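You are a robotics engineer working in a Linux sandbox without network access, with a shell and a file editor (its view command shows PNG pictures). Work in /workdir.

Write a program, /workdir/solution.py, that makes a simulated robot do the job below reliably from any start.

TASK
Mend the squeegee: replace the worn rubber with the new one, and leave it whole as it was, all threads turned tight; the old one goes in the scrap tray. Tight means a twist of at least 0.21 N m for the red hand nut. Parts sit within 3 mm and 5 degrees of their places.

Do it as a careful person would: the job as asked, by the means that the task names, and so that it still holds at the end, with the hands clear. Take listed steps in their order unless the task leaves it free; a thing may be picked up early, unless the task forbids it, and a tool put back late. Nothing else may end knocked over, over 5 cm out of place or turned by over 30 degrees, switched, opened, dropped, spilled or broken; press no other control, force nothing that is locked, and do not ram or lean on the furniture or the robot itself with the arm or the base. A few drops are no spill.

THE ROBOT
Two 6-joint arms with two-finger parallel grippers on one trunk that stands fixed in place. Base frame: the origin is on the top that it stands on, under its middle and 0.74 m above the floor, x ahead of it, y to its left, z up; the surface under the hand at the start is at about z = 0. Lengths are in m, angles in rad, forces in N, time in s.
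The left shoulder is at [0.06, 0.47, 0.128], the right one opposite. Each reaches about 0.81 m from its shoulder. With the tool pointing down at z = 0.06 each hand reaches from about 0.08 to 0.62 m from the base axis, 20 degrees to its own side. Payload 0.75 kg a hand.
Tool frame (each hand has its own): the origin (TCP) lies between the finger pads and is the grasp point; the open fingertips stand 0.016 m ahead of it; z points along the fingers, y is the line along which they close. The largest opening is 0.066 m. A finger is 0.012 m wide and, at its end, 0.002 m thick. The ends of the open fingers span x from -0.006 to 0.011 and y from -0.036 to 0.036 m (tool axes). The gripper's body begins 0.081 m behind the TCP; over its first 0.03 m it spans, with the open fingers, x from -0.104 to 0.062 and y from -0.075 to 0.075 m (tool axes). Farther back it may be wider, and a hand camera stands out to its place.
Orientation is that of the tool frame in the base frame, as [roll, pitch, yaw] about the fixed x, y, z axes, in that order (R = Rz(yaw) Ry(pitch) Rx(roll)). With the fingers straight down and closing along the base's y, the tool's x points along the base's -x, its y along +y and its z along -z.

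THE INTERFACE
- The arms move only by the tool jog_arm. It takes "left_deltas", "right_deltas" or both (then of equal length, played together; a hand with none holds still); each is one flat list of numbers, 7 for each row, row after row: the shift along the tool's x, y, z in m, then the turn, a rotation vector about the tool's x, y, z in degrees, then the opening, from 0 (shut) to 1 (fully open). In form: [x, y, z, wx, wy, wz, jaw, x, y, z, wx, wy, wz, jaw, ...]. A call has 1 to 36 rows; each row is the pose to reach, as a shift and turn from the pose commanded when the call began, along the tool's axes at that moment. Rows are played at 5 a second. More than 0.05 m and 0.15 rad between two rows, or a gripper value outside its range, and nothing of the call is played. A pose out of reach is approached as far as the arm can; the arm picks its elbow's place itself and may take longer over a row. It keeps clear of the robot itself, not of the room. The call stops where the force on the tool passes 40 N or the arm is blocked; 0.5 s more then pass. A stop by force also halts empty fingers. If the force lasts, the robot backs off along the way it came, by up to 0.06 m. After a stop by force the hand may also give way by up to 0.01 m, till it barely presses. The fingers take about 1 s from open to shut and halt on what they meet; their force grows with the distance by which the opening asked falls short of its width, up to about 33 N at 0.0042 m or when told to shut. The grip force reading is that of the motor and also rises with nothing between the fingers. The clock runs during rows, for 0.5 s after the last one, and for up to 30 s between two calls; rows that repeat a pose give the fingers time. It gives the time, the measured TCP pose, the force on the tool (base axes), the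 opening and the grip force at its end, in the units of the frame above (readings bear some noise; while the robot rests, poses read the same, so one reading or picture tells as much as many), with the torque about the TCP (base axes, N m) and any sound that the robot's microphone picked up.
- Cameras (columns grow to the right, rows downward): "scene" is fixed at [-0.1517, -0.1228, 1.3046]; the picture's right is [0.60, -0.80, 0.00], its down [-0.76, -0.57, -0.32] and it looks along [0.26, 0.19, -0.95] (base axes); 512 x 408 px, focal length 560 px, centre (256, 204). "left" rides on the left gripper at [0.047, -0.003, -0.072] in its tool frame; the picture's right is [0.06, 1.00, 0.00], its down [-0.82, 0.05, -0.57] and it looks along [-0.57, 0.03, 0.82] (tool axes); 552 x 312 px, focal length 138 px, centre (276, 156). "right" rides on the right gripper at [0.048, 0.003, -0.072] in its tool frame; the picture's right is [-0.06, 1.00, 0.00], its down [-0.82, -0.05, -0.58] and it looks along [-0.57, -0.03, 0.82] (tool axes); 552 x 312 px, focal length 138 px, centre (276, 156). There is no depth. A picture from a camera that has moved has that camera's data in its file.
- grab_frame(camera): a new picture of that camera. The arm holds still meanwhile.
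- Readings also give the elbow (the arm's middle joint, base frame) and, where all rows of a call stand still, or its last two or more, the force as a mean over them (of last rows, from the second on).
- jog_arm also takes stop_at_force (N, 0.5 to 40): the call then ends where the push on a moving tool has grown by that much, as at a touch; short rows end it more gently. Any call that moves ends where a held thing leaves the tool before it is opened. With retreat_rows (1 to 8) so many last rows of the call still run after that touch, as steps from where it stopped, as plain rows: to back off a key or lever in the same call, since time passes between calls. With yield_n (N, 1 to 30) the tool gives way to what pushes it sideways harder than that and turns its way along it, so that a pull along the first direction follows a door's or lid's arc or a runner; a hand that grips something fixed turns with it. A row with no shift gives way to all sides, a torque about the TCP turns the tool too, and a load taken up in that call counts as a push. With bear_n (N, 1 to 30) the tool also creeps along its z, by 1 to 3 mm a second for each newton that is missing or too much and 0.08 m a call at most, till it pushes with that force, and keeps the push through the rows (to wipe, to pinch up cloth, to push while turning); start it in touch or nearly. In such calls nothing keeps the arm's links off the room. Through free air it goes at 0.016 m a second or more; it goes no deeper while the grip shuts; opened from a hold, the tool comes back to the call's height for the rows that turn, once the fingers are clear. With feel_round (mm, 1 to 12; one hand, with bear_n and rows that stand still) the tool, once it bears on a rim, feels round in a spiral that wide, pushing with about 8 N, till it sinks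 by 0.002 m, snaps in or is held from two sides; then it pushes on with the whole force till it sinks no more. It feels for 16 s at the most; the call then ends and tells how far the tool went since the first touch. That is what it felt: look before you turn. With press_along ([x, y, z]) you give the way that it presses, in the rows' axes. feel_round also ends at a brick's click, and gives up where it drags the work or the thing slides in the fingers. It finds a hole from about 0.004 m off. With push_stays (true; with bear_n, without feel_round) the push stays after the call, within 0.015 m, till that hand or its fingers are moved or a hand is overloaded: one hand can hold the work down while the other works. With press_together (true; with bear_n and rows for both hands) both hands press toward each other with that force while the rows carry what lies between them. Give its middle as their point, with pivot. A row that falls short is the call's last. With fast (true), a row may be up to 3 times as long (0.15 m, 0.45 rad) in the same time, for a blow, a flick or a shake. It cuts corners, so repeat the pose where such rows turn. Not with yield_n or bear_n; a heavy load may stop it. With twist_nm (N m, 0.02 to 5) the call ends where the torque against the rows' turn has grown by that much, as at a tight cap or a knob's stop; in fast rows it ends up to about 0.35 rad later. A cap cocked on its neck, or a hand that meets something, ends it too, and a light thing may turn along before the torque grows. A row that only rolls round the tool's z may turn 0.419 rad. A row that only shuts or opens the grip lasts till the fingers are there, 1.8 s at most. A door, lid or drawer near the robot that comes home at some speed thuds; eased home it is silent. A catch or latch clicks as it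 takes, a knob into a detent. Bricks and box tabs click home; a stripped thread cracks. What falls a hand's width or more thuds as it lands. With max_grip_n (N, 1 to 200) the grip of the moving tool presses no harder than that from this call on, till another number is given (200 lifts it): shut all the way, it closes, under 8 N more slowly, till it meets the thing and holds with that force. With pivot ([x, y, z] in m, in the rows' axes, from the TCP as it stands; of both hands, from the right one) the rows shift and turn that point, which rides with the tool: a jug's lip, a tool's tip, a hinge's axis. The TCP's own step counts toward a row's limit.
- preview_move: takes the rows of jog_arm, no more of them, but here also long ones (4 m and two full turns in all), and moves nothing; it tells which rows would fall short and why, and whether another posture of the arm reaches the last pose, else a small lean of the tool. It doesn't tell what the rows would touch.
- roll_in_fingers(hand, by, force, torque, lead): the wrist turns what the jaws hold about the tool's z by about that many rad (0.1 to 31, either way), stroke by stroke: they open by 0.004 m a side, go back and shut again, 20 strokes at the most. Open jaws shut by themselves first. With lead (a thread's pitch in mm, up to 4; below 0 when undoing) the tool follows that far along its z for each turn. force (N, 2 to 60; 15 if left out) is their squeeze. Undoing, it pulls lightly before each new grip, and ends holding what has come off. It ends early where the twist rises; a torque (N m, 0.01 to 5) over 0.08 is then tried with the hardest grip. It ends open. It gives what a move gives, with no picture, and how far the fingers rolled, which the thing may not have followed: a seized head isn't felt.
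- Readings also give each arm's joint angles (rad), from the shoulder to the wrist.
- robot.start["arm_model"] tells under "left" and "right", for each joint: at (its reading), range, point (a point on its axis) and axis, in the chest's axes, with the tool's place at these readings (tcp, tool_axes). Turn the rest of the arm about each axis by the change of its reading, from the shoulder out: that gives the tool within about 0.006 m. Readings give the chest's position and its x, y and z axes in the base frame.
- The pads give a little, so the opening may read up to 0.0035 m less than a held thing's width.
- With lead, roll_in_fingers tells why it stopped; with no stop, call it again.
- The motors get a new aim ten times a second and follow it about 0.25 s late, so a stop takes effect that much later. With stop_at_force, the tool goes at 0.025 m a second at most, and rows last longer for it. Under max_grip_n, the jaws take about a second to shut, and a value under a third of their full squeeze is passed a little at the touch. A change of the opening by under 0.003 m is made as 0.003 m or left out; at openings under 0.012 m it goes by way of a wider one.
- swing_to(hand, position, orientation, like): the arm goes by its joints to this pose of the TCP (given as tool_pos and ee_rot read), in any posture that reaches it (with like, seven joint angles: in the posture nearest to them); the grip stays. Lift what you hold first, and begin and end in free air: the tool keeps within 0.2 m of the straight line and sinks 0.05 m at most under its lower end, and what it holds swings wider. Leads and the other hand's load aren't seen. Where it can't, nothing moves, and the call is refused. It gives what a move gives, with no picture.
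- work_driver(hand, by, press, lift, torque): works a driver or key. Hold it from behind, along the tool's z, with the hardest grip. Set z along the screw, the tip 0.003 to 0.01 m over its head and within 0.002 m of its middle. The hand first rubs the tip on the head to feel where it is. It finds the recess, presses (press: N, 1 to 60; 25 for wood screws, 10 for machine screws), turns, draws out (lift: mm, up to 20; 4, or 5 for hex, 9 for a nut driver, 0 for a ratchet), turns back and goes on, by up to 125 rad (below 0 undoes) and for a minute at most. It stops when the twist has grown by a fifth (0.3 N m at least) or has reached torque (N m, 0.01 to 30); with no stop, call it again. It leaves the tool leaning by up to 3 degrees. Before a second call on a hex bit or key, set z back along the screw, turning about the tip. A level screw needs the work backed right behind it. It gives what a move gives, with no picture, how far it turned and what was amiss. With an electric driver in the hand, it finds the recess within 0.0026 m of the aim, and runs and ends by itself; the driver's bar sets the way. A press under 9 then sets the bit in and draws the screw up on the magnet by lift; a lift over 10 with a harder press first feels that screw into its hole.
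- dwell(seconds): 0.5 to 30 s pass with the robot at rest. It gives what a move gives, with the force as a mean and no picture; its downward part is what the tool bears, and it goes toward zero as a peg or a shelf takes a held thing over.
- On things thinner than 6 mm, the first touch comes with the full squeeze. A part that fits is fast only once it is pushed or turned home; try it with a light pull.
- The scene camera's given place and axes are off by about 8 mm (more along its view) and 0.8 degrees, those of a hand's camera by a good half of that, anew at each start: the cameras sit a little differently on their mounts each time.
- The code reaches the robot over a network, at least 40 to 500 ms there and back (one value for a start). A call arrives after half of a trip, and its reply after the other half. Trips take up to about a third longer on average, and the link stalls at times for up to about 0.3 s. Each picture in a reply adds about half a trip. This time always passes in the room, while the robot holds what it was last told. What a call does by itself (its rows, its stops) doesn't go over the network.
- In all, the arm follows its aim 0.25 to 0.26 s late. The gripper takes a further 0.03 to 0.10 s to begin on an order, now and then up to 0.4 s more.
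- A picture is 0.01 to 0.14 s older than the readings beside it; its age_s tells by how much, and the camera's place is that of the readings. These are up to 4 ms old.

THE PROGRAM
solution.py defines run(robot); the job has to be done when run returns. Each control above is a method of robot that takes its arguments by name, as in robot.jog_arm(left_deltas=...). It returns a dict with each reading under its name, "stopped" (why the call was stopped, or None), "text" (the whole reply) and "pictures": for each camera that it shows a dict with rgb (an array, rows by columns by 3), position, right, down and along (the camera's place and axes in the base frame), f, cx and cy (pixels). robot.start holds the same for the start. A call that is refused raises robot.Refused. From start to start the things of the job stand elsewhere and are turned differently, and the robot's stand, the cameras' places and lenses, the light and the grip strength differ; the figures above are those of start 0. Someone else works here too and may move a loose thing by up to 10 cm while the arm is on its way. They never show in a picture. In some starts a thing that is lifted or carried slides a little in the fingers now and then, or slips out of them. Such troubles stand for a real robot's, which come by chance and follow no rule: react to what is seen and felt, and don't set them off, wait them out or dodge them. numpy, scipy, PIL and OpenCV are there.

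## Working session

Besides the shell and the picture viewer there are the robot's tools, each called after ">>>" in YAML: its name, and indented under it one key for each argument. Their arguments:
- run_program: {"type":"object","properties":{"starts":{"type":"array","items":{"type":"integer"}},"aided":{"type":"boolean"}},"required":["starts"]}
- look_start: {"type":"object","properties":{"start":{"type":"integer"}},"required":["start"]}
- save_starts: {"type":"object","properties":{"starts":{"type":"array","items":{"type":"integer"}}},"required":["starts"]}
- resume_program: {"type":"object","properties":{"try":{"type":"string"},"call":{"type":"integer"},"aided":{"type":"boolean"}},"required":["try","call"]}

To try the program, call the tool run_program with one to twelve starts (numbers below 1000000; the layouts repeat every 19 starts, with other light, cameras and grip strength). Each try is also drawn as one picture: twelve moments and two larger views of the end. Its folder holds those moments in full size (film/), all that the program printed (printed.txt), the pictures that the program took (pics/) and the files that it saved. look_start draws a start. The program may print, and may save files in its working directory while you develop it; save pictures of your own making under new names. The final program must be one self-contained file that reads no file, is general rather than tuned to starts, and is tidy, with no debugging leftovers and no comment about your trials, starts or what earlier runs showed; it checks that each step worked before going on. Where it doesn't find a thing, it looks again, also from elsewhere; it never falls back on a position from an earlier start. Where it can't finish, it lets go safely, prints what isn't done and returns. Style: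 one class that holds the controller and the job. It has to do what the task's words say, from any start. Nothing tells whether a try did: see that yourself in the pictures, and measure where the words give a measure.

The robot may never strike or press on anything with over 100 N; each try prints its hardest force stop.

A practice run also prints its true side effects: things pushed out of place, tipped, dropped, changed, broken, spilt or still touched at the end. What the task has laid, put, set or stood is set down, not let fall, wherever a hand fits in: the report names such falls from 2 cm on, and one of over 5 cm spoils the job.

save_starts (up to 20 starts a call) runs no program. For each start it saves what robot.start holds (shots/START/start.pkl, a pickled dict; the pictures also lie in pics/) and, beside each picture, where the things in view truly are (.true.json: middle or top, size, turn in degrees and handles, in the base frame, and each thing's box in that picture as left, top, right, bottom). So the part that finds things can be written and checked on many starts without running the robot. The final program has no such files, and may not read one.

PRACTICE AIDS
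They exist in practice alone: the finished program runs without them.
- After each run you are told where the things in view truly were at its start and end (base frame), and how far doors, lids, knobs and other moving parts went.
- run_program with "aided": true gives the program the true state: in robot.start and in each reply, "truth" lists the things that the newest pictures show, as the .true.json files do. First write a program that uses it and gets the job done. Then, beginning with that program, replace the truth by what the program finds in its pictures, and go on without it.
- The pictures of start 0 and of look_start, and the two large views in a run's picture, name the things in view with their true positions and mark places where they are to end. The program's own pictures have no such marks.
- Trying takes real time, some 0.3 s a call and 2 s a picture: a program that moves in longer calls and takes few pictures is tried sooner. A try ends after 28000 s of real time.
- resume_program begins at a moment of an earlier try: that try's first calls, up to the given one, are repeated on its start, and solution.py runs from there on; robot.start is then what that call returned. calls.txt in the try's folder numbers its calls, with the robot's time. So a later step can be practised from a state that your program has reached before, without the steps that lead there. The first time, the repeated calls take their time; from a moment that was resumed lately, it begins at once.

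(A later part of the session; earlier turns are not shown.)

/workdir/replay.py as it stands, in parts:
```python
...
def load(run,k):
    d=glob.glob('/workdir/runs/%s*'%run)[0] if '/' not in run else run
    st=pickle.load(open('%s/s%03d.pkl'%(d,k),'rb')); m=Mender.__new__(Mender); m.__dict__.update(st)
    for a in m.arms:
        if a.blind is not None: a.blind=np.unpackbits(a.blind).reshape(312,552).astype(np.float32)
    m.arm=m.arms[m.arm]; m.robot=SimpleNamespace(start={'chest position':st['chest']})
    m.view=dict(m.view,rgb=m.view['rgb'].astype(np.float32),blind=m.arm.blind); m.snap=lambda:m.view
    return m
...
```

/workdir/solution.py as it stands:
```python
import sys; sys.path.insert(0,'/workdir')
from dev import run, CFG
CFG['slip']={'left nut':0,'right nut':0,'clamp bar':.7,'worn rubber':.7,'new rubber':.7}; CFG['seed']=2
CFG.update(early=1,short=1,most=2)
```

```bash
cd /workdir && cat src/b_vision.py src/d_see.py
```

```text
# Pictures. A view holds a camera's pose T, focal length f, centre c and the picture rgb.

def project(view, points):
    local = apply(inv(view['T']), points)
    return local[..., :2] / np.maximum(local[..., 2:], 1e-4) * view['f'] + view['c']


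def sample(image, pixels):
    pixels = (pixels - .5).astype(np.float32)
    return cv2.remap(image, pixels[..., 0], pixels[..., 1], cv2.INTER_LINEAR, borderMode=cv2.BORDER_REPLICATE)


def in_frame(view, pixels):
    return ((pixels > 3) & (pixels < np.array(view['rgb'].shape[1::-1]) - 3)).all(-1)


def tint(rgb):
    level = np.log(rgb + 12)
    return level[..., ::2] - level[..., 1:2]


def cast(view, pixels, bodies):
    """Depth and stuff of what the bodies show at these pixels."""
    rays = np.c_[(pixels - view['c']) / view['f'], np.ones(len(pixels))]
    depth, stuff = np.full(len(rays), 1e9), np.zeros(len(rays), int)
    for body in bodies:
        camera = inv(body['T']) @ view['T']
        for s in body['solids']:
            normals = s['planes'][:, :3]
            slope = rays @ (normals @ camera[:3, :3]).T
            cut = -(normals @ camera[:3, 3] + s['planes'][:, 3]) / np.where(abs(slope) < 1e-12, 1e-12, slope)
            near, far = np.where(slope < 0, cut, 0).max(1), np.where(slope >= 0, cut, 1e9).min(1)
            hit = (near > 0) & (near < far) & (near < depth)
            depth[hit], stuff[hit] = near[hit], s['stuff']
    return depth, stuff


def outline(view, bodies):
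    """Points on the visible edges of the bodies, with the stuffs expected on their two sides."""
    marks = []
    for k, body in enumerate(bodies):
        eye = apply(inv(body['T']), view['T'][:3, 3])
        for s in body['solids']:
            if not (s['traced'] and body['traced']):
                continue
            front = (s['planes'][:, :3] @ eye + s['planes'][:, 3] > 0)[s['faces']]
            edges = apply(body['T'], s['edges'][front[:, 0] != front[:, 1]])
            ends = project(view, edges)
            for (a, b), count in zip(edges, np.minimum(size(ends[:, 1] - ends[:, 0]) / 3 + .75, 80).astype(int)):
                way = (b - a) / size(b - a)
                lengthwise = abs(way @ body['T'][:3, 1]) > .7
                marks += [(*(a + (b - a) * (i + .5) / count), *way, k, s['stuff'], lengthwise) for i in range(count)]
    marks = np.reshape(marks, (-1, 9))
    marks = marks[in_frame(view, project(view, marks[:, :3]))]
    point, (who, own, lengthwise) = marks[:, :3], marks[:, 6:].T.astype(int)
    pixel, distance = project(view, point), apply(inv(view['T']), point)[:, 2]
    tangent = project(view, point + 1e-4 * marks[:, 3:6]) - pixel
    tangent /= size(tangent)[:, None] + 1e-12
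    normal = tangent[:, ::-1] * (1, -1)
    depth, stuff = cast(view, np.vstack([pixel + k * normal for k in (0, -2.5, -.4, .4, 2.5)]), bodies)
    stuff = stuff.reshape(5, len(point))
    keep = ((distance > .01) & (depth[:len(point)] > distance - .002) & (stuff != STUFFS.index('hand')).all(0)
            & (stuff[1] == stuff[2]) & (stuff[2] != stuff[3]) & (stuff[3] == stuff[4]) & (stuff[2:4] == own).any(0))
    found = dict(point=point, who=who, lengthwise=lengthwise > 0, pixel=pixel, distance=distance, tangent=tangent,
                 normal=normal, sides=stuff[2:4].T)
    return {key: value[keep] for key, value in found.items()}


def likeness(edge, change):
    """How well changes of tint across the outline points, a row for each point, agree with the expected ones."""
    sides = np.array(list(TINTS.values()))[edge['sides']]
    wanted = (sides[:, 1, :2] - sides[:, 0, :2])[:, None]
    return np.exp(-(size(change - wanted) / (size(sides[:, :, 2])[:, None] + .3 * size(wanted))) ** 2 / 2)


def contrast(colours, edge, shifts, width):
    """A rough count of the outline points that lie on a fitting edge, for each column of shifts in the picture."""
    pixels, across = edge['pixel'][:, None] + shifts, width * edge['normal'][:, None]
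    change = sample(colours, pixels + across) - sample(colours, pixels - across)
    return (likeness(edge, change[..., :2]) * np.clip(size(change) / .15 - .3, 0, 1)).sum(0)


def edge_scores(view, edge, reach):
    """Places half a pixel apart across each outline point, and how well each shows the edge."""
    offsets = np.arange(-reach - 3, reach + 3.01, .5)
    line = edge['pixel'][:, None] + offsets[:, None] * edge['normal'][:, None]
    rgb = sum(sample(view['rgb'], line + k * edge['tangent'][:, None]) for k in (-1, 0, 1)) / 3
    slope = size(rgb[:, 2:] - rgb[:, :-2])[:, 4:-4]
    before, peak, after = slope[:, :-2], slope[:, 1:-1], slope[:, 2:]
    place = offsets[6:-6] + np.clip(.25 * (before - after) / np.minimum(before - 2 * peak + after, -1e-6), -.25, .25)
    tints = tint(uniform_filter1d(rgb, 3, axis=1))
    sharp = np.clip((peak - 4) / 10, 0, 1) * (peak >= before) * (peak > after)
    return place, sharp * likeness(edge, tints[:, 10:-2] - tints[:, 2:-10])


def flow(view, edge, bodies, pivot):
    """How the outline points move in the picture with a motion of the camera and one of each body."""
    slopes = np.concatenate([np.tile(np.eye(2) * view['f'], (len(edge['who']), 1, 1)),
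                             (view['c'] - edge['pixel'])[..., None]], 2)
    slopes = slopes / edge['distance'][:, None, None] @ view['T'][:3, :3].T

    def about(centre):
        return np.concatenate([slopes, np.cross((edge['point'] - centre)[:, None], slopes)], 2)

    held = np.array([body['held'] for body in bodies])[edge['who'], None, None]
    return np.concatenate([-about(pivot) * ~held] + [about(body['T'][:3, 3]) * (edge['who'] == k)[:, None, None]
                                                     for k, body in enumerate(bodies)], 2)


def fit(view, bodies, covariance, pivot):
    """Moves the camera (about the pivot) and the bodies, each within its leeway, till outlines and picture agree."""
    roots = [np.kron(np.eye(2), body['axes']) * body['leeway'] for body in bodies]
    spread = block_diag(covariance, *[root @ root.T for root in roots]) + 1e-14 * np.eye(6 * len(bodies) + 6)
    prior, root = np.linalg.inv(spread), np.linalg.cholesky(spread)
    blocks = [slice(k, k + 6) for k in range(0, len(spread), 6)]
    colours = cv2.GaussianBlur(np.dstack([tint(view['rgb']), np.log(view['rgb'].mean(2) + 12)]), (0, 0), .8)
    x, camera, placed = np.zeros(len(spread)), view, bodies
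    for tolerance, scales in ((3.5, (1, .5)), (2.5, (.5, .2)), (2.5, ()), (1.8, ()), (1.2, ()), (.8, ()), (.6, ())):
        edge = outline(camera, placed)
        if not len(edge['who']):
            return None
        motion = flow(camera, edge, placed, pivot + x[:3])
        J = np.einsum('ni,nij->nj', edge['normal'], motion)
        change = np.zeros(len(x))
        for scale, block in product(scales, blocks):
            doubt = size(J @ root[:, block]) * scale
            if doubt.max() > 1.5:
                draws = np.vstack([change, change + scale * RANDOM.standard_normal((400, 6)) @ root[:, block].T])
                part = np.flatnonzero(doubt > .01)
                shifts = (motion[part] @ draws.T).transpose(0, 2, 1)
                worth = contrast(colours, {key: value[part] for key, value in edge.items()}, shifts, tolerance)
                change = draws[(worth - ((draws + x) @ prior * (draws + x)).sum(1) / 2).argmax()]
        if not scales:
            place, score = edge_scores(view, edge, int(2 * tolerance + 1.5))
            for _ in range(4):
                off = place - (J @ change)[:, None]
                weight = score / (1 + (off / tolerance) ** 2) ** 2 / max(tolerance, 1) ** 2
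                best = np.arange(len(J)), weight.argmax(1)
                information = J.T * weight[best] @ J + prior
                change = np.linalg.solve(information, J.T @ (weight * place)[best] - prior @ x)
        x += change
        camera = dict(view, T=nudged(view['T'], x[:6], pivot))
        placed = [dict(body, T=nudged(nudged(body['T'], x[block]), x[:6] * body['held'], pivot))
                  for block, body in zip(blocks[1:], bodies)]
    return dict(edge, off=off[best], good=(abs(off[best]) < 1) & (score[best] > .15), bodies=placed, error=x[:6],
                covariance=np.linalg.inv(information)[:6, :6])


def search(view, name, level):
    """Likely poses of a thing lying at this level, by its colour and size, the likeliest first."""
    stuff, centre, extent = MARKS[name]
    cell = .003
    grid = np.stack(np.meshgrid(np.arange(-.06, .56, cell), np.arange(-.66, .66, cell), level + centre[2],
                                indexing='ij'), -1)[:, :, 0]
    pixels = project(view, grid)
    offset = grid - view['T'][:3, 3]
    seen = in_frame(view, pixels) & (sample(view['blind'], pixels) < .5) & (size(offset) < -2.6 * offset[..., 2])
    if seen.sum() < 500:
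        return []
    rgb = sample(view['rgb'], pixels)
    light = rgb.mean(2)
    table = np.median(rgb[seen & (light >= np.median(light[seen]))], axis=0)
    *wanted, spread = TINTS[stuff]
    hue = tint(rgb) - tint(table)
    like = np.exp(-(size(hue - wanted) / (spread + .3 * size(wanted))) ** 2 / 2)
    if stuff == 'grey':
        like = np.clip((.72 - light / table.mean()) / .15, 0, 1) * np.sqrt(like)
    elif stuff == 'metal':
        like = np.clip((hue[..., 1] - .02) / .06, 0, 1) * (like > .3) * (light > .35 * table.mean())
    elif stuff == 'red':
        like = np.clip((hue[..., 0] + np.minimum(hue[..., 1], 0) - .12) / .08, 0, 2)
    like = like * seen
    span = np.arange(-50, 51) * cell
    span = span[abs(span) < size(extent) / 2 + .015]
    offsets = np.stack(np.meshgrid(span, span, indexing='ij'), -1)
    yaws = np.arange(0, np.pi, 5 * DEG) if extent[1] > extent[0] else [0]
    scores = []
    for yaw in yaws:
        beyond = (abs(offsets @ spin((0, 0, yaw))[:2, :2]) - np.array(extent) / 2).max(2)
        inside, around = beyond < 0, (beyond > .004) & (beyond < .015)
        scores.append(sum(cv2.filter2D(image, -1, part / part.sum(), borderType=cv2.BORDER_CONSTANT)
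                          for image, part in ((1.5 * like - .5 * seen, inside), (-like, around))))
    best, turn = np.max(scores, 0) * (grid[..., 0] < FAR + .08), np.argmax(scores, 0)
    poses, floor = [], np.clip(best.max() / 2, .15, .3)
    while best.max() > floor and len(poses) < 3:
        peak = np.unravel_index(best.argmax(), best.shape)
        poses.append(flat(*grid[peak], yaws[turn[peak]]) @ pose(-np.array(centre)))
        best[size(grid - grid[peak]) < extent[1] / 2 + .01] = 0
    return poses

    # Seeing

    def picture(self):
        return self.robot.grab_frame(camera=self.arm.name)['pictures'][self.arm.name]

    def calibrate(self):
        """Finds where the camera sits on the hand from the open fingers, which stay dark in all its pictures."""
        greys = [self.robot.start['pictures'][self.arm.name]['rgb'].mean(2)]
        self.jaws(OPEN)
        for x, y, yaw in ((.3, .3, 0), (.25, .2, -1), (.3, .4, .5), (.3, .25, -.5)):
            self.travel(downward(x, y * self.arm.side, .25, yaw * self.arm.side))
            picture = self.picture()
            greys.append(picture['rgb'].mean(2))
            if len(greys) > 2 and self.fit_mount(picture, np.max(greys, 0).astype(np.float32)):
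                return
        raise RuntimeError(f'the {self.arm.name} camera does not show its fingers')

    def fit_mount(self, picture, grey):
        axes = Rotation.from_matrix(np.transpose([picture[key] for key in ('right', 'down', 'along')])).as_matrix()
        given = inv(self.read_pose()) @ pose(picture['position'], axes)
        marks = [(a + t * (b - a), b - a, -side if k else side) for side in (1, -1)
                 for k, (a, b) in enumerate((FINGER_EDGES + (0, self.reading('width') / 2, 0)) * (1, side, 1))
                 for t in (np.linspace(.3, .7, 3) if k == 1 else np.linspace(.12, .92, 14))]
        points, ways, outward = map(np.array, zip(*marks))

        def pixels(motion=np.zeros(6), shift=0):
            return project(dict(T=nudged(given, motion), f=picture['f'], c=(picture['cx'], picture['cy'])), points + shift)

        tangent = pixels(shift=ways * 1e-3) - pixels()
        normal = tangent[:, ::-1] * (1, -1) * (outward / size(tangent))[:, None]
        shifts = np.mgrid[-14:15:2, -10:11:2, -14:15:2].reshape(3, -1).T * MM
        tried, soft = pixels(shift=-shifts[:, None]), cv2.GaussianBlur(grey, (0, 0), 1.5)
        contrast = (sample(soft, tried + 3 * normal) - sample(soft, tried - 3 * normal)).sum(1)
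        motion = np.r_[shifts[contrast.argmax()], 0, 0, 0]
        for reach in (7, 4, 3):
            offsets = np.arange(-reach, reach + .01, .25)
            line = sample(grey, pixels(motion)[:, None] + offsets[:, None] * normal[:, None])
            rise = line[:, 8:] - line[:, :-8]
            weight = np.clip(rise - rise.max(1)[:, None] / 2, 0, None) + 1e-9
            edge, clear = pixels(motion) + normal * (weight @ offsets[4:-4] / weight.sum(1))[:, None], rise.max(1) > 30
            motion = least_squares(lambda m: np.r_[((pixels(m) - edge) * normal).sum(1) * clear / .3, m / .006],
                                   motion, loss='soft_l1', x_scale=1e-3).x
        self.arm.mount = nudged(given, motion)
        self.arm.blind = cv2.dilate((grey < .55 * np.percentile(grey, 80)).astype(np.float32), np.ones((5, 5)))
        return np.mean(clear & (abs(((pixels(motion) - edge) * normal).sum(1)) < .5)) > .8

    def snap(self):
        """A new view. The farther the hand has come, the less of its last wobble is left."""
        picture, arm = self.picture(), self.arm
        keep = np.exp(-.1 - size(gap(self.read_pose(), arm.eye) * (1, 1, 1, .05, .05, .05)) / .08)
        arm.eye, wobble = self.read_pose(), arm.first + np.arange(9, 15)
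        self.error[wobble] *= keep
        self.doubt[wobble] *= keep
        self.doubt[:, wobble] *= keep
        self.doubt[wobble, wobble] += (1 - keep ** 2) * WOBBLE ** 2
        return dict(T=self.tool() @ arm.mount, f=picture['f'], c=np.array([picture['cx'], picture['cy']]),
                    rgb=picture['rgb'].astype(np.float32), blind=arm.blind)

    def place(self, name):
        return self.tool() @ self.at[name] if name == self.held else self.at[name]

    def solids(self, name):
        """A thing's model; rubber gives in the grip."""
        if name == self.gripped and 'rubber' in name and self.girth > .04:
            return rubber(MARKS[name][0], self.reading('width') / MM + .5)
        return SHAPES[name]

    def scan(self, view, pixels, skipped=None):
        """Depth and stuff of the known things that lie on the table, at these pixels."""
        return cast(view, pixels, [dict(T=T, solids=SHAPES[name]) for name, T in self.at.items()
                                   if name not in (self.held, skipped)])

    def tops(self, points, skipped=None):
        """How high the known things reach at these places."""
        above = dict(T=downward(0, 0, 100), f=100, c=np.zeros(2))
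        return np.maximum(0, 100 - self.scan(above, project(above, points), skipped)[0])

    def rest(self, name, T):
        """The pose in which a level thing comes to lie when it is let down on what is there."""
        plane, heights = footprint(name) + (0, 0, 1), self.tops(apply(T, footprint(name)), name)
        across, along, level = linprog(plane.mean(0), -plane, -heights, bounds=(None, None)).x
        return flat(*T[:2, 3], level, heading(T)) @ pose(rotation=spin(np.arctan([along, -across, 0])))

    def match(self, view, loose, guesses=(), only=None):
        """Fits the known and the guessed things, or only one, to a view. Tells for each what share of its edges is there."""
        tool, H = self.tool(), self.error_map(self.arm, self.joints())
        places = {name: self.place(name) for name in self.at} | dict(guesses)
        loose = {'cradle': leeway(0), self.held: SLIDE / 8} | loose
        bodies = [dict(T=T, solids=self.solids(name), held=name == self.held, leeway=loose.get(name, leeway(.8, .4)),
                       axes=tool[:3, :3] if name == self.held else spin((0, 0, heading(T))), traced=only in (None, name))
                  for name, T in places.items()]
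        hand = dict(T=tool, solids=fingers(self.reading('width')), held=True, leeway=leeway(0), axes=np.eye(3), traced=False)
        found = fit(dict(view, T=tool @ self.arm.mount), bodies + [hand], H @ self.doubt @ H.T, tool[:3, 3])
        result = SimpleNamespace(found=found, H=H, places=places, loose=loose,
                                 share=dict.fromkeys(places, 0), sure=dict.fromkeys(places, 0))
        for k, name in enumerate(places if found else ()):
            good, lengthwise = (found[key][found['who'] == k] for key in ('good', 'lengthwise'))
            places[name] = found['bodies'][k]['T']
            result.share[name] = good.sum() / (len(good) + 4)
            result.sure[name] = min(good[part].sum() / (part.sum() + 2) for part in (lengthwise, ~lengthwise))
        return result

    def adopt(self, result):
        """Learns the hand's error and the things' places from a match."""
        if max(result.share.values()) < .4:
            return
        before = result.H @ self.doubt @ result.H.T
        gain = self.doubt @ result.H.T @ np.linalg.inv(before)
        self.error = self.error + gain @ result.found['error']
        self.doubt = self.doubt + gain @ (result.found['covariance'] - before) @ gain.T
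        for name, T in result.places.items():
            if result.share[name] > (.4 if name in result.loose else .7):
                self.at[name] = inv(self.tool()) @ T if name == self.held else T

    def look(self, loose=()):
        result = self.match(self.snap(), dict(loose))
        self.adopt(result)
        return result

    def lookout(self, point, height, yaw=None):
        """Brings the camera over a point, or as near to it as is easy; if asked, with its wide way along a thing."""
        out = point[:2] - self.arm.foot
        point = self.arm.foot + out * np.clip(size(out) + min(.02, (height - CRUISE) / 3), .2, .5) / size(out)
        point[0] = np.clip(point[0], .14, FAR + height / 3)
        goal = self.facing(point, height)
        if yaw is not None:
            goal = downward(*point, height, heading(goal) + (yaw - heading(goal) + np.pi / 2) % np.pi - np.pi / 2)
        self.travel(goal)

    def find_squeegee(self):
        """Finds the squeegee with the working hand, and learns from it how that hand errs."""
        seats = {'cradle': np.eye(4), 'handle': np.eye(4)} | {name: T for name, T in SEATS.items() if name != 'new rubber'}
        for x, y in ((.25, .05), (.3, .2), (.18, -.1), (.35, 0), (.2, .3)):
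            self.lookout(np.array([x, y * self.arm.side]), .24)
            view, state, tries = self.snap(), (self.error, self.doubt, self.anchor), []
            for seen in [T for guess in search(view, 'handle', 0) for T in reversals('handle', guess)]:
                cradle = self.at.get('cradle', seen)
                if 'cradle' not in self.at:
                    self.anchor, self.doubt = seen[:3, 3], self.doubt + np.diag(np.r_[np.zeros(30), .03, .03, .1] ** 2)
                H = self.error_map(self.arm, self.joints())
                H[:3] += np.cross(H[3:].T, seen[:3, 3] - self.tool()[:3, 3]).T
                self.observe(H[[0, 1, 5]], gap(cradle, seen)[[0, 1, 5]], np.diag([.004, .004, 3 * DEG]) ** 2)
                result = self.match(view, {}, {name: cradle @ T for name, T in seats.items()})
                if abs(gap(cradle, seen)[5]) < 20 * DEG:
                    merit = np.mean([result.share[name] for name in ('cradle', 'worn rubber', *NUTS)])
                    tries.append((merit, result, (self.error, self.doubt, self.anchor)))
                self.error, self.doubt, self.anchor = state
            merit, result, state = max(tries, key=lambda t: t[0], default=(0, None, None))
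            if merit > .45:
                self.error, self.doubt, self.anchor = state
                self.at = result.places | self.at
                self.adopt(result)
                break
        else:
            raise RuntimeError('the squeegee is nowhere to be seen')
        near = apply(self.at['cradle'], np.array([.02, .03 * self.arm.side, 0]))
        self.lookout(near, .17)
        self.look()
        over = lifted(self.tool(), -.04)
        for roll in (-1, 1):
            self.travel(over @ flat(0, 0, 0, roll))
            result = self.look()
        if result.share['cradle'] < .5:
            raise RuntimeError('the squeegee does not look as expected')

    @staticmethod
    def freedom(name, T):
        """How far a thing may be from where it seems: only sideways if it lies flat on the table or its seat."""
        if size(T[:2, 2]) < .02 and lowest(name, T) < .001:
            return leeway(2, 1.5)
        if size(T[:2, 2]) < .02 and abs(T[2, 3] - SEATS[name][2, 3]) < .0002:
            return leeway(.7, .4)
        return leeway(2, 8, 3, 8) if name in NUTS else leeway(2, 1.5, 3, 2, 3)

    def guesses(self, view, name):
        """Poses for a thing where its colour shows, other than on known things: on the table first, then on top of them."""
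        rows, columns = view['blind'].shape
        stuff = self.scan(view, np.mgrid[1:columns:2, 1:rows:2].T.reshape(-1, 2))[1].reshape(rows // 2, -1)
        known = cv2.resize((stuff == STUFFS.index(MARKS[name][0])).astype(np.float32), (columns, rows))
        view = dict(view, blind=np.maximum(view['blind'], cv2.dilate(known, np.ones((3, 3)))))
        if name == 'tray':
            yield from search(view, name, 0)
            return
        seat = self.at['handle'] @ SEATS[name]
        if size(gap(seat, view['T'])[:2]) < .2:
            yield from (seat @ pose((0, 0, lift), spin((0, -lean * DEG, 0))) for lift, lean in HANGS[name in NUTS])
        for level in (0, .015, .03, .045):
            for seen in search(view, name, level):
                lying = self.rest(name, seen)
                lift = middle(name, lying)[2] - MARKS[name][1][2]
                for T in [seen] * (level == 0) + [lying] * int(lift > .002 and abs(lift - level) < .012):
                    if name in NUTS:
                        attitudes = ATTITUDES if size(gap(T, view['T'])[:3]) < .21 else ATTITUDES[:2]
                        yield from (tipped(name, T, angle * DEG, yaw * DEG) for angle, yaw in attitudes)
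                    elif name == 'clamp bar':
                        yield min(reversals(name, T), key=lambda U: abs(gap(U, self.at['handle'])[5]))
                    else:
                        yield from reversals(name, T)

    def weigh(self, view, name, T, scale=1, alone=True):
        """Matches a thing from this pose on. The merit is the share of its edges that are there; flat poses are favoured."""
        freedom = self.freedom(name, T)
        result = self.match(view, {name: scale * freedom}, {name: T}, name if alone else None)
        result.T = result.places[name]
        top = apply(result.T, footprint(name)[::7] + (0, 0, BOUNDS[name][1, 2] / 2))
        buried = 2 * max(0, np.mean(self.tops(top, name) > top[:, 2] + .003) - .2) + 50 * max(0, -.004 - lowest(name, result.T))
        result.merit = (result.share[name] + result.sure[name]) / 2 - .06 * (freedom[2] > 0) - buried
        return result

    def identify(self, view, name, T):
        """The best match for a thing in a view, at this pose or wherever its colour shows."""
        poses = reversals(name, T) if 'rubber' in name else [T]
        if name in NUTS:
            poses.append(tipped(name, T, np.pi - tilt(T), np.arctan2(-T[1, 2], -T[0, 2])))
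        results = [self.weigh(view, name, U) for U in poses]
        for guess in self.guesses(view, name) if max(result.merit for result in results) < CLEAR else ():
            results.append(self.weigh(view, name, guess, 2))
            if CLEAR > results[-1].merit > .3:
                results.append(self.weigh(view, name, results[-1].T))
            if results[-1].merit > CLEAR + .1:
                break
        return self.weigh(view, name, max(results, key=lambda result: result.merit).T, alone=False)

    def regard(self, name, T, height):
        """Looks down on a pose with the nearer hand, each time from a little elsewhere, and identifies the thing."""
        self.use(self.nearest_arm(T[:3, 3]))
        if self.arm.jaw < 1:
            self.rise()
            self.jaws(OPEN)
        aside = np.r_[RANDOM.uniform(-.1, .1, 2) * height, 0]
        yaw = None if height < .12 else heading(T) + RANDOM.uniform(-.15, .15)
        self.lookout(middle(name, T) + aside, height, yaw)
        return self.identify(self.snap(), name, self.lost.get(name, T))

    def confirm(self, name, T):
        """Tells whether a thing shows clearly from close by. One that is not flat on the table must do so twice alike."""
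        for height in (.09, .1, .09) if name in NUTS else (.16, .19, .15):
            self.lost[name] = T
            result = self.regard(name, T, height)
            if result.merit < .25:
                return False
            moved = size(middle(name, result.T) - middle(name, T))
            if result.merit > .55 and moved < (.008 if result.loose[name][2] else .02 if name in NUTS else .05):
                self.adopt(result)
                del self.lost[name]
                return True
            T = result.T
        return False

    def find(self, name):
        """Looks for a thing where it was last seen, then sweeps the table from there on."""
        last = self.at.pop(name, self.lost.get(name))
        if last is not None and self.confirm(name, last):
            return
        stops = [flat(x, y * side, 0, np.pi / 2) for x, y in ((.27, .07), (.27, .25), (.27, .43), (.14, .16)) for side in (1, -1)]
        stops.sort(key=lambda stop: size(gap(stop, self.tool() if last is None else last)[:2]))
        for stop in [last] * (last is not None) + stops:
            hint = self.regard(name, stop, .18 if name in NUTS else .26)
            if hint.merit > (.1 if name in NUTS else .3) and self.confirm(name, hint.T):
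                return
        raise RuntimeError(f'the {name} is nowhere to be seen')
```

```bash
cd /workdir && cat dev.py; cat probe.sh lg.sh sub.py; ls runs | tail -20
```

```text
import pickle, time, traceback, sys, os
import mend
from mend import *
np.set_printoptions(suppress=True,linewidth=200,precision=1)
TRUE={'new rubber':'new rubber','worn rubber':'worn rubber','clamp bar':'clamp bar','left nut':'red hand nut','right nut':'red hand nut','tray':'scrap tray','handle':'squeegee handle'}
def draw(view,e,sc=2):
    im=cv2.resize(view['rgb'].clip(0,255).astype(np.uint8)[:,:,::-1],None,fx=sc,fy=sc,interpolation=cv2.INTER_CUBIC)
    if e is not None:
        for u,g in zip(e['pixel'],e['good']): cv2.circle(im,tuple(((u*sc-.5)*8).astype(int)),10,(0,255,0) if g else (255,0,255),-1,cv2.LINE_AA,3)
    return im
def show(g): return '%s %s'%((g[:3]*1000).round(1),np.degrees(g[3:]).round(1))
CFG=dict(slip={},count={},most=1,rng=np.random.default_rng(0))
class Proxy:
    def __init__(s,r): s.r=r; s.start=r.start; s.Refused=r.Refused; s.n=0; s.truth=None; s.trace=open('trace.txt','w',buffering=1)
    def jog_arm(s,**k):
        a='left' if 'left_deltas' in k else 'right'; d=np.array(k[a+'_deltas']); f=[]; fr=sys._getframe(2)
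        s.n+=1; o=s.inject(a,d.reshape(-1,7)) or s.r.jog_arm(**k)
        while fr and len(f)<5:
            if fr.f_code.co_filename.endswith('mend.py') and fr.f_code.co_name not in('play','send'): f.append(fr.f_code.co_name)
            fr=fr.f_back
        lead=getattr(s,'m',None) and s.m.arm.lead*1000
        print('#%d t=%.1f %s %s rows %d %s %s jaw %.2f -> %s %s F%s M%s w%.1f q%s lead%s %s'%(s.n,o['t'],a[0],'<'.join(f[:3]),len(d)//7,(d[-7:-4]*1000).round(1),d[-4:-1].round(1),d[-1],np.array(o[a+'_tool_pos'])*1000,np.degrees(o[a+'_ee_rot']).round(1),o[a+'_ft_force'],o[a+'_moment'],o[a+'_width']*1000,o[a+'_joint angles'],lead,'REACH' if 'out of reach' in o['text'] else ''),file=s.trace)
        if o['stopped']: print('  #%d STOP'%s.n,o['stopped'][:110])
        for l in o['text'].split('\n'):
            if 'sound' in l or 'heard' in l or 'microph' in l: print('  #%d'%s.n,l)
        return o
    def inject(s,a,rows):
        m=getattr(s,'m',None)
        if not(m and m.held and CFG['slip'].get(m.held,0)) or CFG['count'].get(m.held,0)>=CFG['most']: return None
        d=np.diff(np.vstack([np.zeros(7),rows]),axis=0)
        if CFG.get('early'):
            if getattr(s,'carry',None) is not m.carry: s.carry=m.carry; s.path=0; s.when=CFG['rng'].uniform(.04,.2) if CFG['rng'].random()<CFG['slip'][m.held] else 1e9
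            run=s.path+np.cumsum(size(d[:,:3])); s.path=run[-1]; hit=np.flatnonzero(run>s.when)
        else:
            h=CFG['slip'][m.held]*(.002+1.5*size(d[:,:3])+.1*DEG*size(d[:,3:6])); hit=np.flatnonzero(CFG['rng'].random(len(h))<h)
        if not len(hit): return None
        i=hit[0]; CFG['count'][m.held]=CFG['count'].get(m.held,0)+1
        r=np.vstack([rows[:i+2],[rows[min(i+1,len(rows)-1)]]*3]); r[i:,6]=min(1,(m.reading('width')+.012)/OPEN)
        s.r.jog_arm(**{a+'_deltas':[float(v) for v in r.ravel()]}); s.n+=1
        o=dict(s.r.jog_arm(**{a+'_deltas':[0.]*7*3})); o['stopped']='INJECTED slip' if o[a+'_width']<.01 else None
        print('INJECT',m.held,'#%d'%s.n,'at',np.array(o[a+'_tool_pos'])*1000,'width',o[a+'_width'])
        return o
    def grab_frame(s,**k):
        s.n+=1; o=s.r.grab_frame(**k); s.truth=o.get('truth'); return o
class Dev(Mender):
    def __init__(s,robot):
        super().__init__(Proxy(robot)); s.k=0; s.log=[]; s.robot.m=s
    def state(s): return {k:v for k,v in s.__dict__.items() if k not in('robot','log')}
    def snap(s):
        v=super().snap(); s.k+=1; s.j=0; s.view=v
        st=s.state(); st['now']={k:x for k,x in st['now'].items() if k not in('pictures','truth')}; st['view']=dict(v,rgb=v['rgb'].astype(np.uint8),blind=None); st['truth']=s.robot.truth; st['n']=s.robot.n
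        st['arms']=[SimpleNamespace(**dict(a.__dict__,blind=None if a.blind is None else np.packbits(a.blind>.5))) for a in s.arms]; st['arm']=s.arms.index(s.arm); st['chest']=s.robot.start['chest position']
        pickle.dump(st,open('s%03d.pkl'%s.k,'wb'))
        return v
    def take(s,name):
        s.carry=object(); super().take(name)
    def put_on(s,name):
        if name in NUTS and CFG.get('short'): print('Not done: nuts (cut short)'); return
        super().put_on(name)
    def shove(s,name):
        print('  #%d plan SHOVE'%s.robot.n,name); super().shove(name)
    def match(s,view,loose,guesses=(),only=None):
        r=super().match(view,loose,guesses,only); s.j+=1
        if getattr(s,'quiet',0): return r
        who=sys._getframe(1).f_code.co_name; who=sys._getframe(2).f_code.co_name if who=='look' else who
        print('  #%d v%03d.%d %s %s %s'%(s.robot.n,s.k,s.j,s.arm.name[0],who,show(r.found['error']) if r.found else None),' '.join('%s %.2f/%.2f'%(n[:4]+n[-1],r.share[n],r.sure[n]) for n in r.share if r.share[n] or n in loose))
        return r
    def fit_mount(s,*a):
        r=super().fit_mount(*a); print('mount',r,(s.arm.mount[:3,3]*1000)); return r
    def sink(s,goal,*a,**k):
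        r=super().sink(goal,*a,**k); print('  #%d sink left %.1f'%(s.robot.n,r*1000),show(gap(s.tool(),goal)),s.reading('ft_force')); return r
    def tighten(s,drag):
        n=s.robot.n; r=super().tighten(drag); print('  #%d TIGHTEN drag %.2f twist %.2f last %.2f steps %d'%(s.robot.n,drag,r,s.reading('moment')[2]-drag,s.robot.n-n)); return r
    def see_nut(s,nut):
        r=super().see_nut(nut); print('    height %.1f'%(r*1000),s.reading('moment')[2]); return r
    def plan(s,name,goal):
        t=time.time(); a,g=super().plan(name,goal); W=a and s.at[name]@g
        print('  plan',name,'to',goal[:3,3]*1000,'tilt %.0f'%(tilt(goal)/DEG),a and '%s tip %s yaw %.0f lean %.0f'%(a.name,apply(g,TIP)*1000,heading(W)/DEG,np.arcsin(W[2,0])/DEG),'%.1fs'%(time.time()-t)); return a,g
    def identify(s,view,name,T):
        s.quiet=True; t=time.time(); r=super().identify(view,name,T); s.quiet=False
        print('  #%d v%03d %s identify %s merit %.2f (%.2f/%.2f) fits %d %.0fs'%(s.robot.n,s.k,s.arm.name[0],name,r.merit,r.share[name],r.sure[name],s.j,time.time()-t),s.versus(name,r.T)); return r
    def versus(s,name,T):
        c=apply(T,BOUNDS[name].mean(0)); tr=[t for t in s.robot.truth or [] if t['name']==TRUE[name] and 'centre' in t]
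        t=min(tr,key=lambda t:size(c-t['centre'])) if tr else None
        return '%s yaw %.0f tilt %.0f'%(c*1000,heading(T)/DEG,tilt(T)/DEG)+(' | true %s yaw %.0f tilt %.0f'%(np.array(t['centre'])*1000,t['yaw']+90,t['tilt']) if t else '')
    def find(s,name,*a):
        super().find(name,*a); s.tell(name)
    def check_grasp(s):
        G=s.at[s.held]; r=super().check_grasp(); d=gap(s.at[s.held],G)
        if size(d[:3])>.002 or size(d[3:])>.04: print('  #%d SLID'%s.robot.n,s.held,show(d))
        return r
    def tell(s,name):
        if name in s.at: print('  AT',name,s.versus(name,s.place(name)))
    def persist(s,step,*names):
        def wrapped(*n):
            print('#%d t=%.0f STEP'%(s.robot.n,s.now['t']),step.__name__,*n)
            try: step(*n)
            except Exception as e:
                print('  #%d t=%.0f FAIL'%(s.robot.n,s.now['t']),[f.name for f in traceback.extract_tb(e.__traceback__)][1:],'' if isinstance(e,RuntimeError) else traceback.format_exc()); s.quiet=False; raise
            for x in n: s.tell(x)
        wrapped.__name__='TROUBLE '+step.__name__
        return super().persist(wrapped,*names)
def run(robot,go=None):
    CFG['rng']=np.random.default_rng(int(sum(p['rgb'].astype(float).sum() for p in list((robot.start.get('pictures') or {}).values())[:1]))+CFG.get('seed',0)); CFG['count']={}
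    out=sys.stdout; f=open('dev.txt','w',buffering=1); sys.stdout=f
    try: go() if go else Dev(robot).mend()
    finally:
        sys.stdout=out; f.close()
        for l in open('dev.txt'):
            if l.startswith(('TROUBLE','Not done','The sq')) and 'slipped' not in l: print(l.strip()[:110])
        print('injected',CFG['count'],'twists',[l.split()[5] for l in open('dev.txt') if 'TIGHTEN' in l],'slips',sum('slipped' in l for l in open('dev.txt')))

def resumed(robot,run,k):
    """Dev object as it was at snapshot k of that run; resume at its call n."""
    import replay
    m=replay.load(run,k); d=Dev.__new__(Dev); d.__dict__.update({a:b for a,b in m.__dict__.items() if a not in('snap','truth','n','chest')}); d.robot=Proxy(robot); d.robot.n=m.n; d.robot.m=d; d.log=[]
    return d
#!/bin/bash
# probe.sh run k "steps python"
cd /workdir && ./build.sh && cat > solution.py <<END
import sys; sys.path.insert(0,'/workdir')
import dev
from dev import *
def run(robot):
    def go():
        d=dev.resumed(robot,'$1',$2); d.girth=getattr(d,'girth',0); d.failed=[]
        $3
    dev.run(robot,go)
END
python3 -c "
import replay; print('call', replay.load('$1',$2).n)"
#!/bin/bash
grep -h "STEP\|FAIL\|TROUBLE\|AT \|plan\|identify\|INJECT \|STOP\|Traceback\|Error\|SLID" /workdir/runs/$1*/dev.txt | grep -v "STOP INJ\|INJECTED slip$\|'play', 'send'" | cut -c1-${2:-165}
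def sub(f,a,b):
    f='/workdir/src/'+{'a':'a_geom','b':'b_vision','c':'c_arm','d':'d_see','e':'e_job'}[f]+'.py' if len(f)==1 else f
    s=open(f).read(); assert s.count(a)==1,(f,a,s.count(a)); open(f,'w').write(s.replace(a,b))
def between(f,a,b,new):
    f='/workdir/src/'+{'a':'a_geom','b':'b_vision','c':'c_arm','d':'d_see','e':'e_job'}[f]+'.py' if len(f)==1 else f
    s=open(f).read(); assert s.count(a)==1,(f,a,s.count(a)); i=s.index(a); j=s.index(b,i+1) if b else len(s); open(f,'w').write(s[:i]+new+s[j:])
033_start204
033_start205
034_start202
034_start203
034_start204
034_start205
034_start206
034_start207
034_start208
034_start209
035_start203
036_start203
037_start220
037_start221
037_start222
037_start223
037_start224
037_start225
037_start226
037_start227
```

```bash
cd /workdir && ./lg.sh 037_start227 | tail -40; tail -12 runs/037_start227/trace.txt | cut -c1-260
```

```text
  plan worn rubber to [253.4 322.8   4. ] tilt 0 left tip [-12.  -0.   2.] yaw 90 lean 0 0.2s
INJECT worn rubber #387 at [274.    4.8  76.7] width 0.0
TROUBLE scrap worn rubber: the worn rubber slipped out of the fingers
#389 t=797 STEP scrap worn rubber
  #393 v099 l identify tray merit 0.98 (0.98/0.97) fits 2 1s [264.1 315.9  15. ] yaw 158 tilt 0 | true [262. 316.  15.] yaw -22 tilt 0
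  AT tray [264.1 315.9  15. ] yaw 158 tilt 0 | true [262. 316.  15.] yaw -22 tilt 0
  #396 v100 r identify worn rubber merit 0.81 (0.85/0.77) fits 14 10s [268.7  -1.6  24.5] yaw -0 tilt 0 | true [268.  -1.  25.] yaw 0 tilt 0
  AT worn rubber [268.7  -1.6  24.5] yaw -0 tilt 0 | true [268.  -1.  25.] yaw 0 tilt 0
  plan worn rubber to [252.4 322.4   4. ] tilt 0 left tip [-12. -25.   2.] yaw -90 lean 0 0.3s
  #454 v111 l identify tray merit 0.95 (0.96/0.94) fits 2 1s [265.2 315.1  15. ] yaw 158 tilt 0 | true [263. 315.  15.] yaw -22 tilt 0
  AT tray [265.2 315.1  15. ] yaw 158 tilt 0 | true [263. 315.  15.] yaw -22 tilt 0
  #456 v112 l identify worn rubber merit 0.86 (0.94/0.90) fits 3 1s [264.7 316.1  10.8] yaw -23 tilt 1 | true [262. 315.   9.] yaw -22 tilt 0
  AT worn rubber [264.7 316.1  10.8] yaw -23 tilt 1 | true [262. 315.   9.] yaw -22 tilt 0
  AT worn rubber [264.7 316.1  10.8] yaw -23 tilt 1 | true [262. 315.   9.] yaw -22 tilt 0
#456 t=911 STEP put_on new rubber
  #459 v113 r identify new rubber merit 0.94 (0.95/0.93) fits 3 1s [ 177.8 -298.6    4.5] yaw -30 tilt 0 | true [ 180. -298.    5.] yaw -29 tilt 0
  AT new rubber [ 177.8 -298.6    4.5] yaw -30 tilt 0 | true [ 180. -298.    5.] yaw -29 tilt 0
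  plan new rubber to [281.   -0.3  20. ] tilt 0 right tip [-12.   0.   2.] yaw 60 lean 0 0.1s
  #477 SLID new rubber [-1.7  0.1  0.1] [ -0.2 -20.6  -0.1]
  #514 t=998 FAIL ['put_on', 'put_on', 'rise', 'step', 'posture', 'aim', 'inverse'] 
TROUBLE put on new rubber: a pose is out of reach
TROUBLE put on new rubber: a pose is out of reach
TROUBLE put on new rubber: a pose is out of reach
TROUBLE put on new rubber: a pose is out of reach
TROUBLE put on new rubber: a pose is out of reach
TROUBLE put on new rubber: a pose is out of reach
TROUBLE put on new rubber: a pose is out of reach
TROUBLE put on new rubber: a pose is out of reach
TROUBLE put on new rubber: a pose is out of reach
TROUBLE put on new rubber: a pose is out of reach
TROUBLE withdraw : a pose is out of reach
TROUBLE withdraw : a pose is out of reach
TROUBLE withdraw : a pose is out of reach
TROUBLE withdraw : a pose is out of reach
TROUBLE withdraw : a pose is out of reach
TROUBLE withdraw : a pose is out of reach
TROUBLE withdraw : a pose is out of reach
TROUBLE withdraw : a pose is out of reach
TROUBLE withdraw : a pose is out of reach
TROUBLE withdraw : a pose is out of reach
#503 t=983.6 r step<settle<put rows 2 [-0.8 -2.3  1.2] [-0.  -0.2 -0.1] jaw 0.00 -> [267.5   9.9  68. ] [-177.7  -21.8  -91.4] F[-5.2, -16.3, -2.4] M[0.19, -0.03, -0.03] w47.0 q[1.222, 1.068, 0.0, 0.394, -0.175, 2.026, -0.382] lead[-0.6 11.4 -4.2  0.   0.9 -1.
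#504 t=984.8 r step<sink<put rows 2 [ 3.  -0.6 -7.3] [ 0.2 -0.9 -0.1] jaw 0.00 -> [267.1   9.6  62.5] [-178.   -21.8  -90.9] F[7.8, 21.8, -2.1] M[-0.13, -0.07, -0.15] w47.0 q[1.222, 1.054, 0.0, 0.438, -0.169, 1.995, -0.384] lead[ 3.6 11.4 -4.2 -1.2 -2.2  5.3] 
#505 t=986.0 r step<sink<put rows 2 [-1.5 -0.5  5.1] [0.1 0.1 0.6] jaw 0.00 -> [267.4   9.7  57. ] [-177.9  -21.8  -90.9] F[9.0, 23.3, -1.9] M[-0.14, 0.08, 0.09] w47.0 q[1.222, 1.049, 0.0, 0.468, -0.169, 1.97, -0.379] lead[  4.1 -10.1 -10.5   1.7   7.6   4.8] 
#506 t=987.3 r step<sink<put rows 2 [-2.5 -0.4  6.7] [ 0.1 -0.   0. ] jaw 0.00 -> [267.8   9.7  52.8] [-177.8  -21.7  -90.9] F[4.1, 11.8, -2.9] M[-0.15, 0.04, 0.06] w47.0 q[1.222, 1.045, 0.0, 0.489, -0.169, 1.951, -0.377] lead[  4.7 -12.   -6.7   3.3   7.6  -3
#507 t=988.5 r step<sink<put rows 2 [-1.6  0.   4.5] [-0.   0.1  0.1] jaw 0.00 -> [267.8   8.7  45.6] [-177.8  -21.9  -91. ] F[9.1, 23.7, -3.0] M[-0.1, 0.13, 0.08] w47.0 q[1.222, 1.04, 0.0, 0.525, -0.169, 1.925, -0.372] lead[  5.1 -10.9   1.3   3.3   0.5  -5. 
#508 t=989.8 r step<sink<put rows 2 [-5.5  2.3 18.1] [-0.6  1.1 -0.4] jaw 0.00 -> [267.6   8.5  39.3] [-177.9  -22.   -91.1] F[0.5, 0.1, 0.7] M[-0.07, 0.0, 0.1] w47.0 q[1.222, 1.04, 0.0, 0.545, -0.166, 1.906, -0.365] lead[  5.1  -5.3 -18.4   3.4  12.5  -3.4] 
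#509 t=991.0 r step<sink<put rows 2 [-2.5  0.2  6.8] [ 0.1  0.1 -0.2] jaw 0.00 -> [267.9   9.3  35.4] [-177.8  -21.8  -91. ] F[-0.1, 1.2, 2.2] M[-0.15, 0.01, 0.05] w47.0 q[1.222, 1.044, 0.0, 0.55, -0.166, 1.894, -0.365] lead[ 4.6 13.3 -8.5  0.2  3.5 -0.4] 
#510 t=992.3 r step<sink<put rows 2 [-1.   0.1  3. ] [-0.   0.1 -0. ] jaw 0.00 -> [268.    8.9  33.2] [-177.8  -21.8  -91. ] F[3.7, 10.1, 6.4] M[-0.07, 0.04, 0.05] w47.0 q[1.222, 1.044, 0.0, 0.557, -0.166, 1.888, -0.365] lead[ 4.5 15.8 -0.6  0.6 -0.2 -0. ] 
#511 t=993.5 r step<sink<put rows 2 [-2.5 -0.4  1.5] [ 0.1 -0.3 -0. ] jaw 0.00 -> [268.    8.9  33.2] [-177.8  -21.9  -91. ] F[-8.1, -19.4, 4.8] M[0.16, -0.06, -0.02] w47.0 q[1.222, 1.045, 0.0, 0.553, -0.166, 1.89, -0.365] lead[ 4.1 21.3 -7.6  1.1  3.8  0.7] 
#512 t=994.8 r step<sink<put rows 2 [-1.6 -0.1  1.6] [ 0.1 -0.2 -0. ] jaw 0.00 -> [268.    9.2  32.9] [-177.3  -21.9  -91.4] F[3.7, 12.2, 11.0] M[-0.35, 0.0, -0.05] w47.0 q[1.223, 1.045, 0.0, 0.557, -0.171, 1.887, -0.358] lead[ 3.9 24.3 -7.4  0.4 -7.4 -0.1] 
#513 t=996.0 r jaws<release<put rows 2 [  5.1   1.9 -12.2] [ 0.5 -0.3  0.3] jaw 0.00 -> [267.9   9.2  33. ] [-177.3  -21.8  -91.4] F[5.7, 15.7, 1.0] M[-0.13, -0.06, 0.04] w47.0 q[1.223, 1.042, 0.0, 0.562, -0.171, 1.883, -0.358] lead[  5.9  28.  -10.   -5.7 -10
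#514 t=998.1 r jaws<release<put rows 3 [0. 0. 0.] [0. 0. 0.] jaw 0.88 -> [267.9   9.2  33.1] [-177.2  -21.8  -91.4] F[-1.8, -3.9, -1.3] M[0.1, 0.06, 0.07] w58.1 q[1.223, 1.042, 0.0, 0.562, -0.173, 1.883, -0.356] lead[0. 0. 0. 0. 0. 0.] 
```

```bash
cd /workdir && ./lg.sh 037_start225 | tail -40; python3 - <<'E'
import pickle
s=pickle.load(open('shots/0/start.pkl','rb'))
print(s['arm_model']['left']['range']); print(s['arm_model']['right']['range'])
E
```

```text
  #443 v118 l identify tray merit 0.96 (0.97/0.95) fits 2 2s [253.9 387.6  15. ] yaw 153 tilt 0 | true [253. 386.  15.] yaw -26 tilt 0
  AT tray [253.9 387.6  15. ] yaw 153 tilt 0 | true [253. 386.  15.] yaw -26 tilt 0
  #446 v119 l identify worn rubber merit 0.94 (0.94/0.93) fits 3 1s [171.4 109.6   4.5] yaw -177 tilt 0 | true [172. 109.   5.] yaw 183 tilt 0
  AT worn rubber [171.4 109.6   4.5] yaw -177 tilt 0 | true [172. 109.   5.] yaw 183 tilt 0
  #448 v120 l identify worn rubber merit 0.90 (0.90/0.89) fits 3 1s [171.7 109.6   4.5] yaw -178 tilt 0 | true [172. 109.   5.] yaw 183 tilt 0
  AT worn rubber [171.7 109.6   4.5] yaw -178 tilt 0 | true [172. 109.   5.] yaw 183 tilt 0
  plan worn rubber to [243.2 393.    4. ] tilt 0 None 4.3s
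  #448 t=784 FAIL ['scrap', 'fetch', 'stopovers', 'free_spot'] 
TROUBLE scrap worn rubber: the table has no room for the worn rubber
#448 t=784 STEP scrap worn rubber
  #451 v121 l identify tray merit 0.97 (0.97/0.97) fits 2 1s [254.  387.7  15. ] yaw 153 tilt 0 | true [253. 386.  15.] yaw -26 tilt 0
  AT tray [254.  387.7  15. ] yaw 153 tilt 0 | true [253. 386.  15.] yaw -26 tilt 0
  #454 v122 l identify worn rubber merit 0.95 (0.95/0.95) fits 3 2s [171.5 109.6   4.5] yaw -178 tilt 0 | true [172. 109.   5.] yaw 183 tilt 0
  AT worn rubber [171.5 109.6   4.5] yaw -178 tilt 0 | true [172. 109.   5.] yaw 183 tilt 0
  #456 v123 l identify worn rubber merit 0.94 (0.94/0.94) fits 3 1s [171.1 109.6   4.5] yaw -178 tilt 0 | true [172. 109.   5.] yaw 183 tilt 0
  AT worn rubber [171.1 109.6   4.5] yaw -178 tilt 0 | true [172. 109.   5.] yaw 183 tilt 0
  plan worn rubber to [243.3 393.1   4. ] tilt 0 None 5.6s
  #456 t=805 FAIL ['scrap', 'fetch', 'stopovers', 'free_spot'] 
TROUBLE scrap worn rubber: the table has no room for the worn rubber
#456 t=805 STEP scrap worn rubber
  #459 v124 l identify tray merit 0.96 (0.96/0.96) fits 2 1s [253.9 387.7  15. ] yaw 153 tilt 0 | true [253. 386.  15.] yaw -26 tilt 0
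  AT tray [253.9 387.7  15. ] yaw 153 tilt 0 | true [253. 386.  15.] yaw -26 tilt 0
  #462 v125 l identify worn rubber merit 0.92 (0.92/0.92) fits 3 1s [171.3 109.6   4.5] yaw -178 tilt 0 | true [172. 109.   5.] yaw 183 tilt 0
  AT worn rubber [171.3 109.6   4.5] yaw -178 tilt 0 | true [172. 109.   5.] yaw 183 tilt 0
  #464 v126 l identify worn rubber merit 0.93 (0.94/0.92) fits 3 2s [171.1 109.6   4.5] yaw -178 tilt 0 | true [172. 109.   5.] yaw 183 tilt 0
  AT worn rubber [171.1 109.6   4.5] yaw -178 tilt 0 | true [172. 109.   5.] yaw 183 tilt 0
  plan worn rubber to [243.2 393.1   4. ] tilt 0 None 6.1s
  #464 t=825 FAIL ['scrap', 'fetch', 'stopovers', 'free_spot'] 
TROUBLE scrap worn rubber: the table has no room for the worn rubber
#464 t=825 STEP scrap worn rubber
  #467 v127 l identify tray merit 0.96 (0.97/0.96) fits 2 1s [254.  387.8  15. ] yaw 153 tilt 0 | true [253. 386.  15.] yaw -26 tilt 0
  AT tray [254.  387.8  15. ] yaw 153 tilt 0 | true [253. 386.  15.] yaw -26 tilt 0
  #470 v128 l identify worn rubber merit 0.96 (0.96/0.96) fits 3 1s [171.2 109.6   4.5] yaw -178 tilt 0 | true [172. 109.   5.] yaw 183 tilt 0
  AT worn rubber [171.2 109.6   4.5] yaw -178 tilt 0 | true [172. 109.   5.] yaw 183 tilt 0
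  #472 v129 l identify worn rubber merit 0.96 (0.96/0.96) fits 3 1s [171.  109.7   4.5] yaw -178 tilt 0 | true [172. 109.   5.] yaw 183 tilt 0
  AT worn rubber [171.  109.7   4.5] yaw -178 tilt 0 | true [172. 109.   5.] yaw 183 tilt 0
  plan worn rubber to [243.3 393.1   4. ] tilt 0 None 4.4s
  #472 t=846 FAIL ['scrap', 'fetch', 'stopovers', 'free_spot'] 
TROUBLE scrap worn rubber: the table has no room for the worn rubber
#472 t=846 STEP withdraw
[[-3.05433, 3.05433], [-1.81514, 1.22173], [0.0, 0.0], [0.03491, 3.10669], [-3.05433, 3.05433], [-1.8326, 2.19911], [-3.05433, 3.05433]]
[[-3.05433, 3.05433], [-1.81514, 1.22173], [0.0, 0.0], [0.03491, 3.10669], [-3.05433, 3.05433], [-1.8326, 2.19911], [-3.05433, 3.05433]]
```

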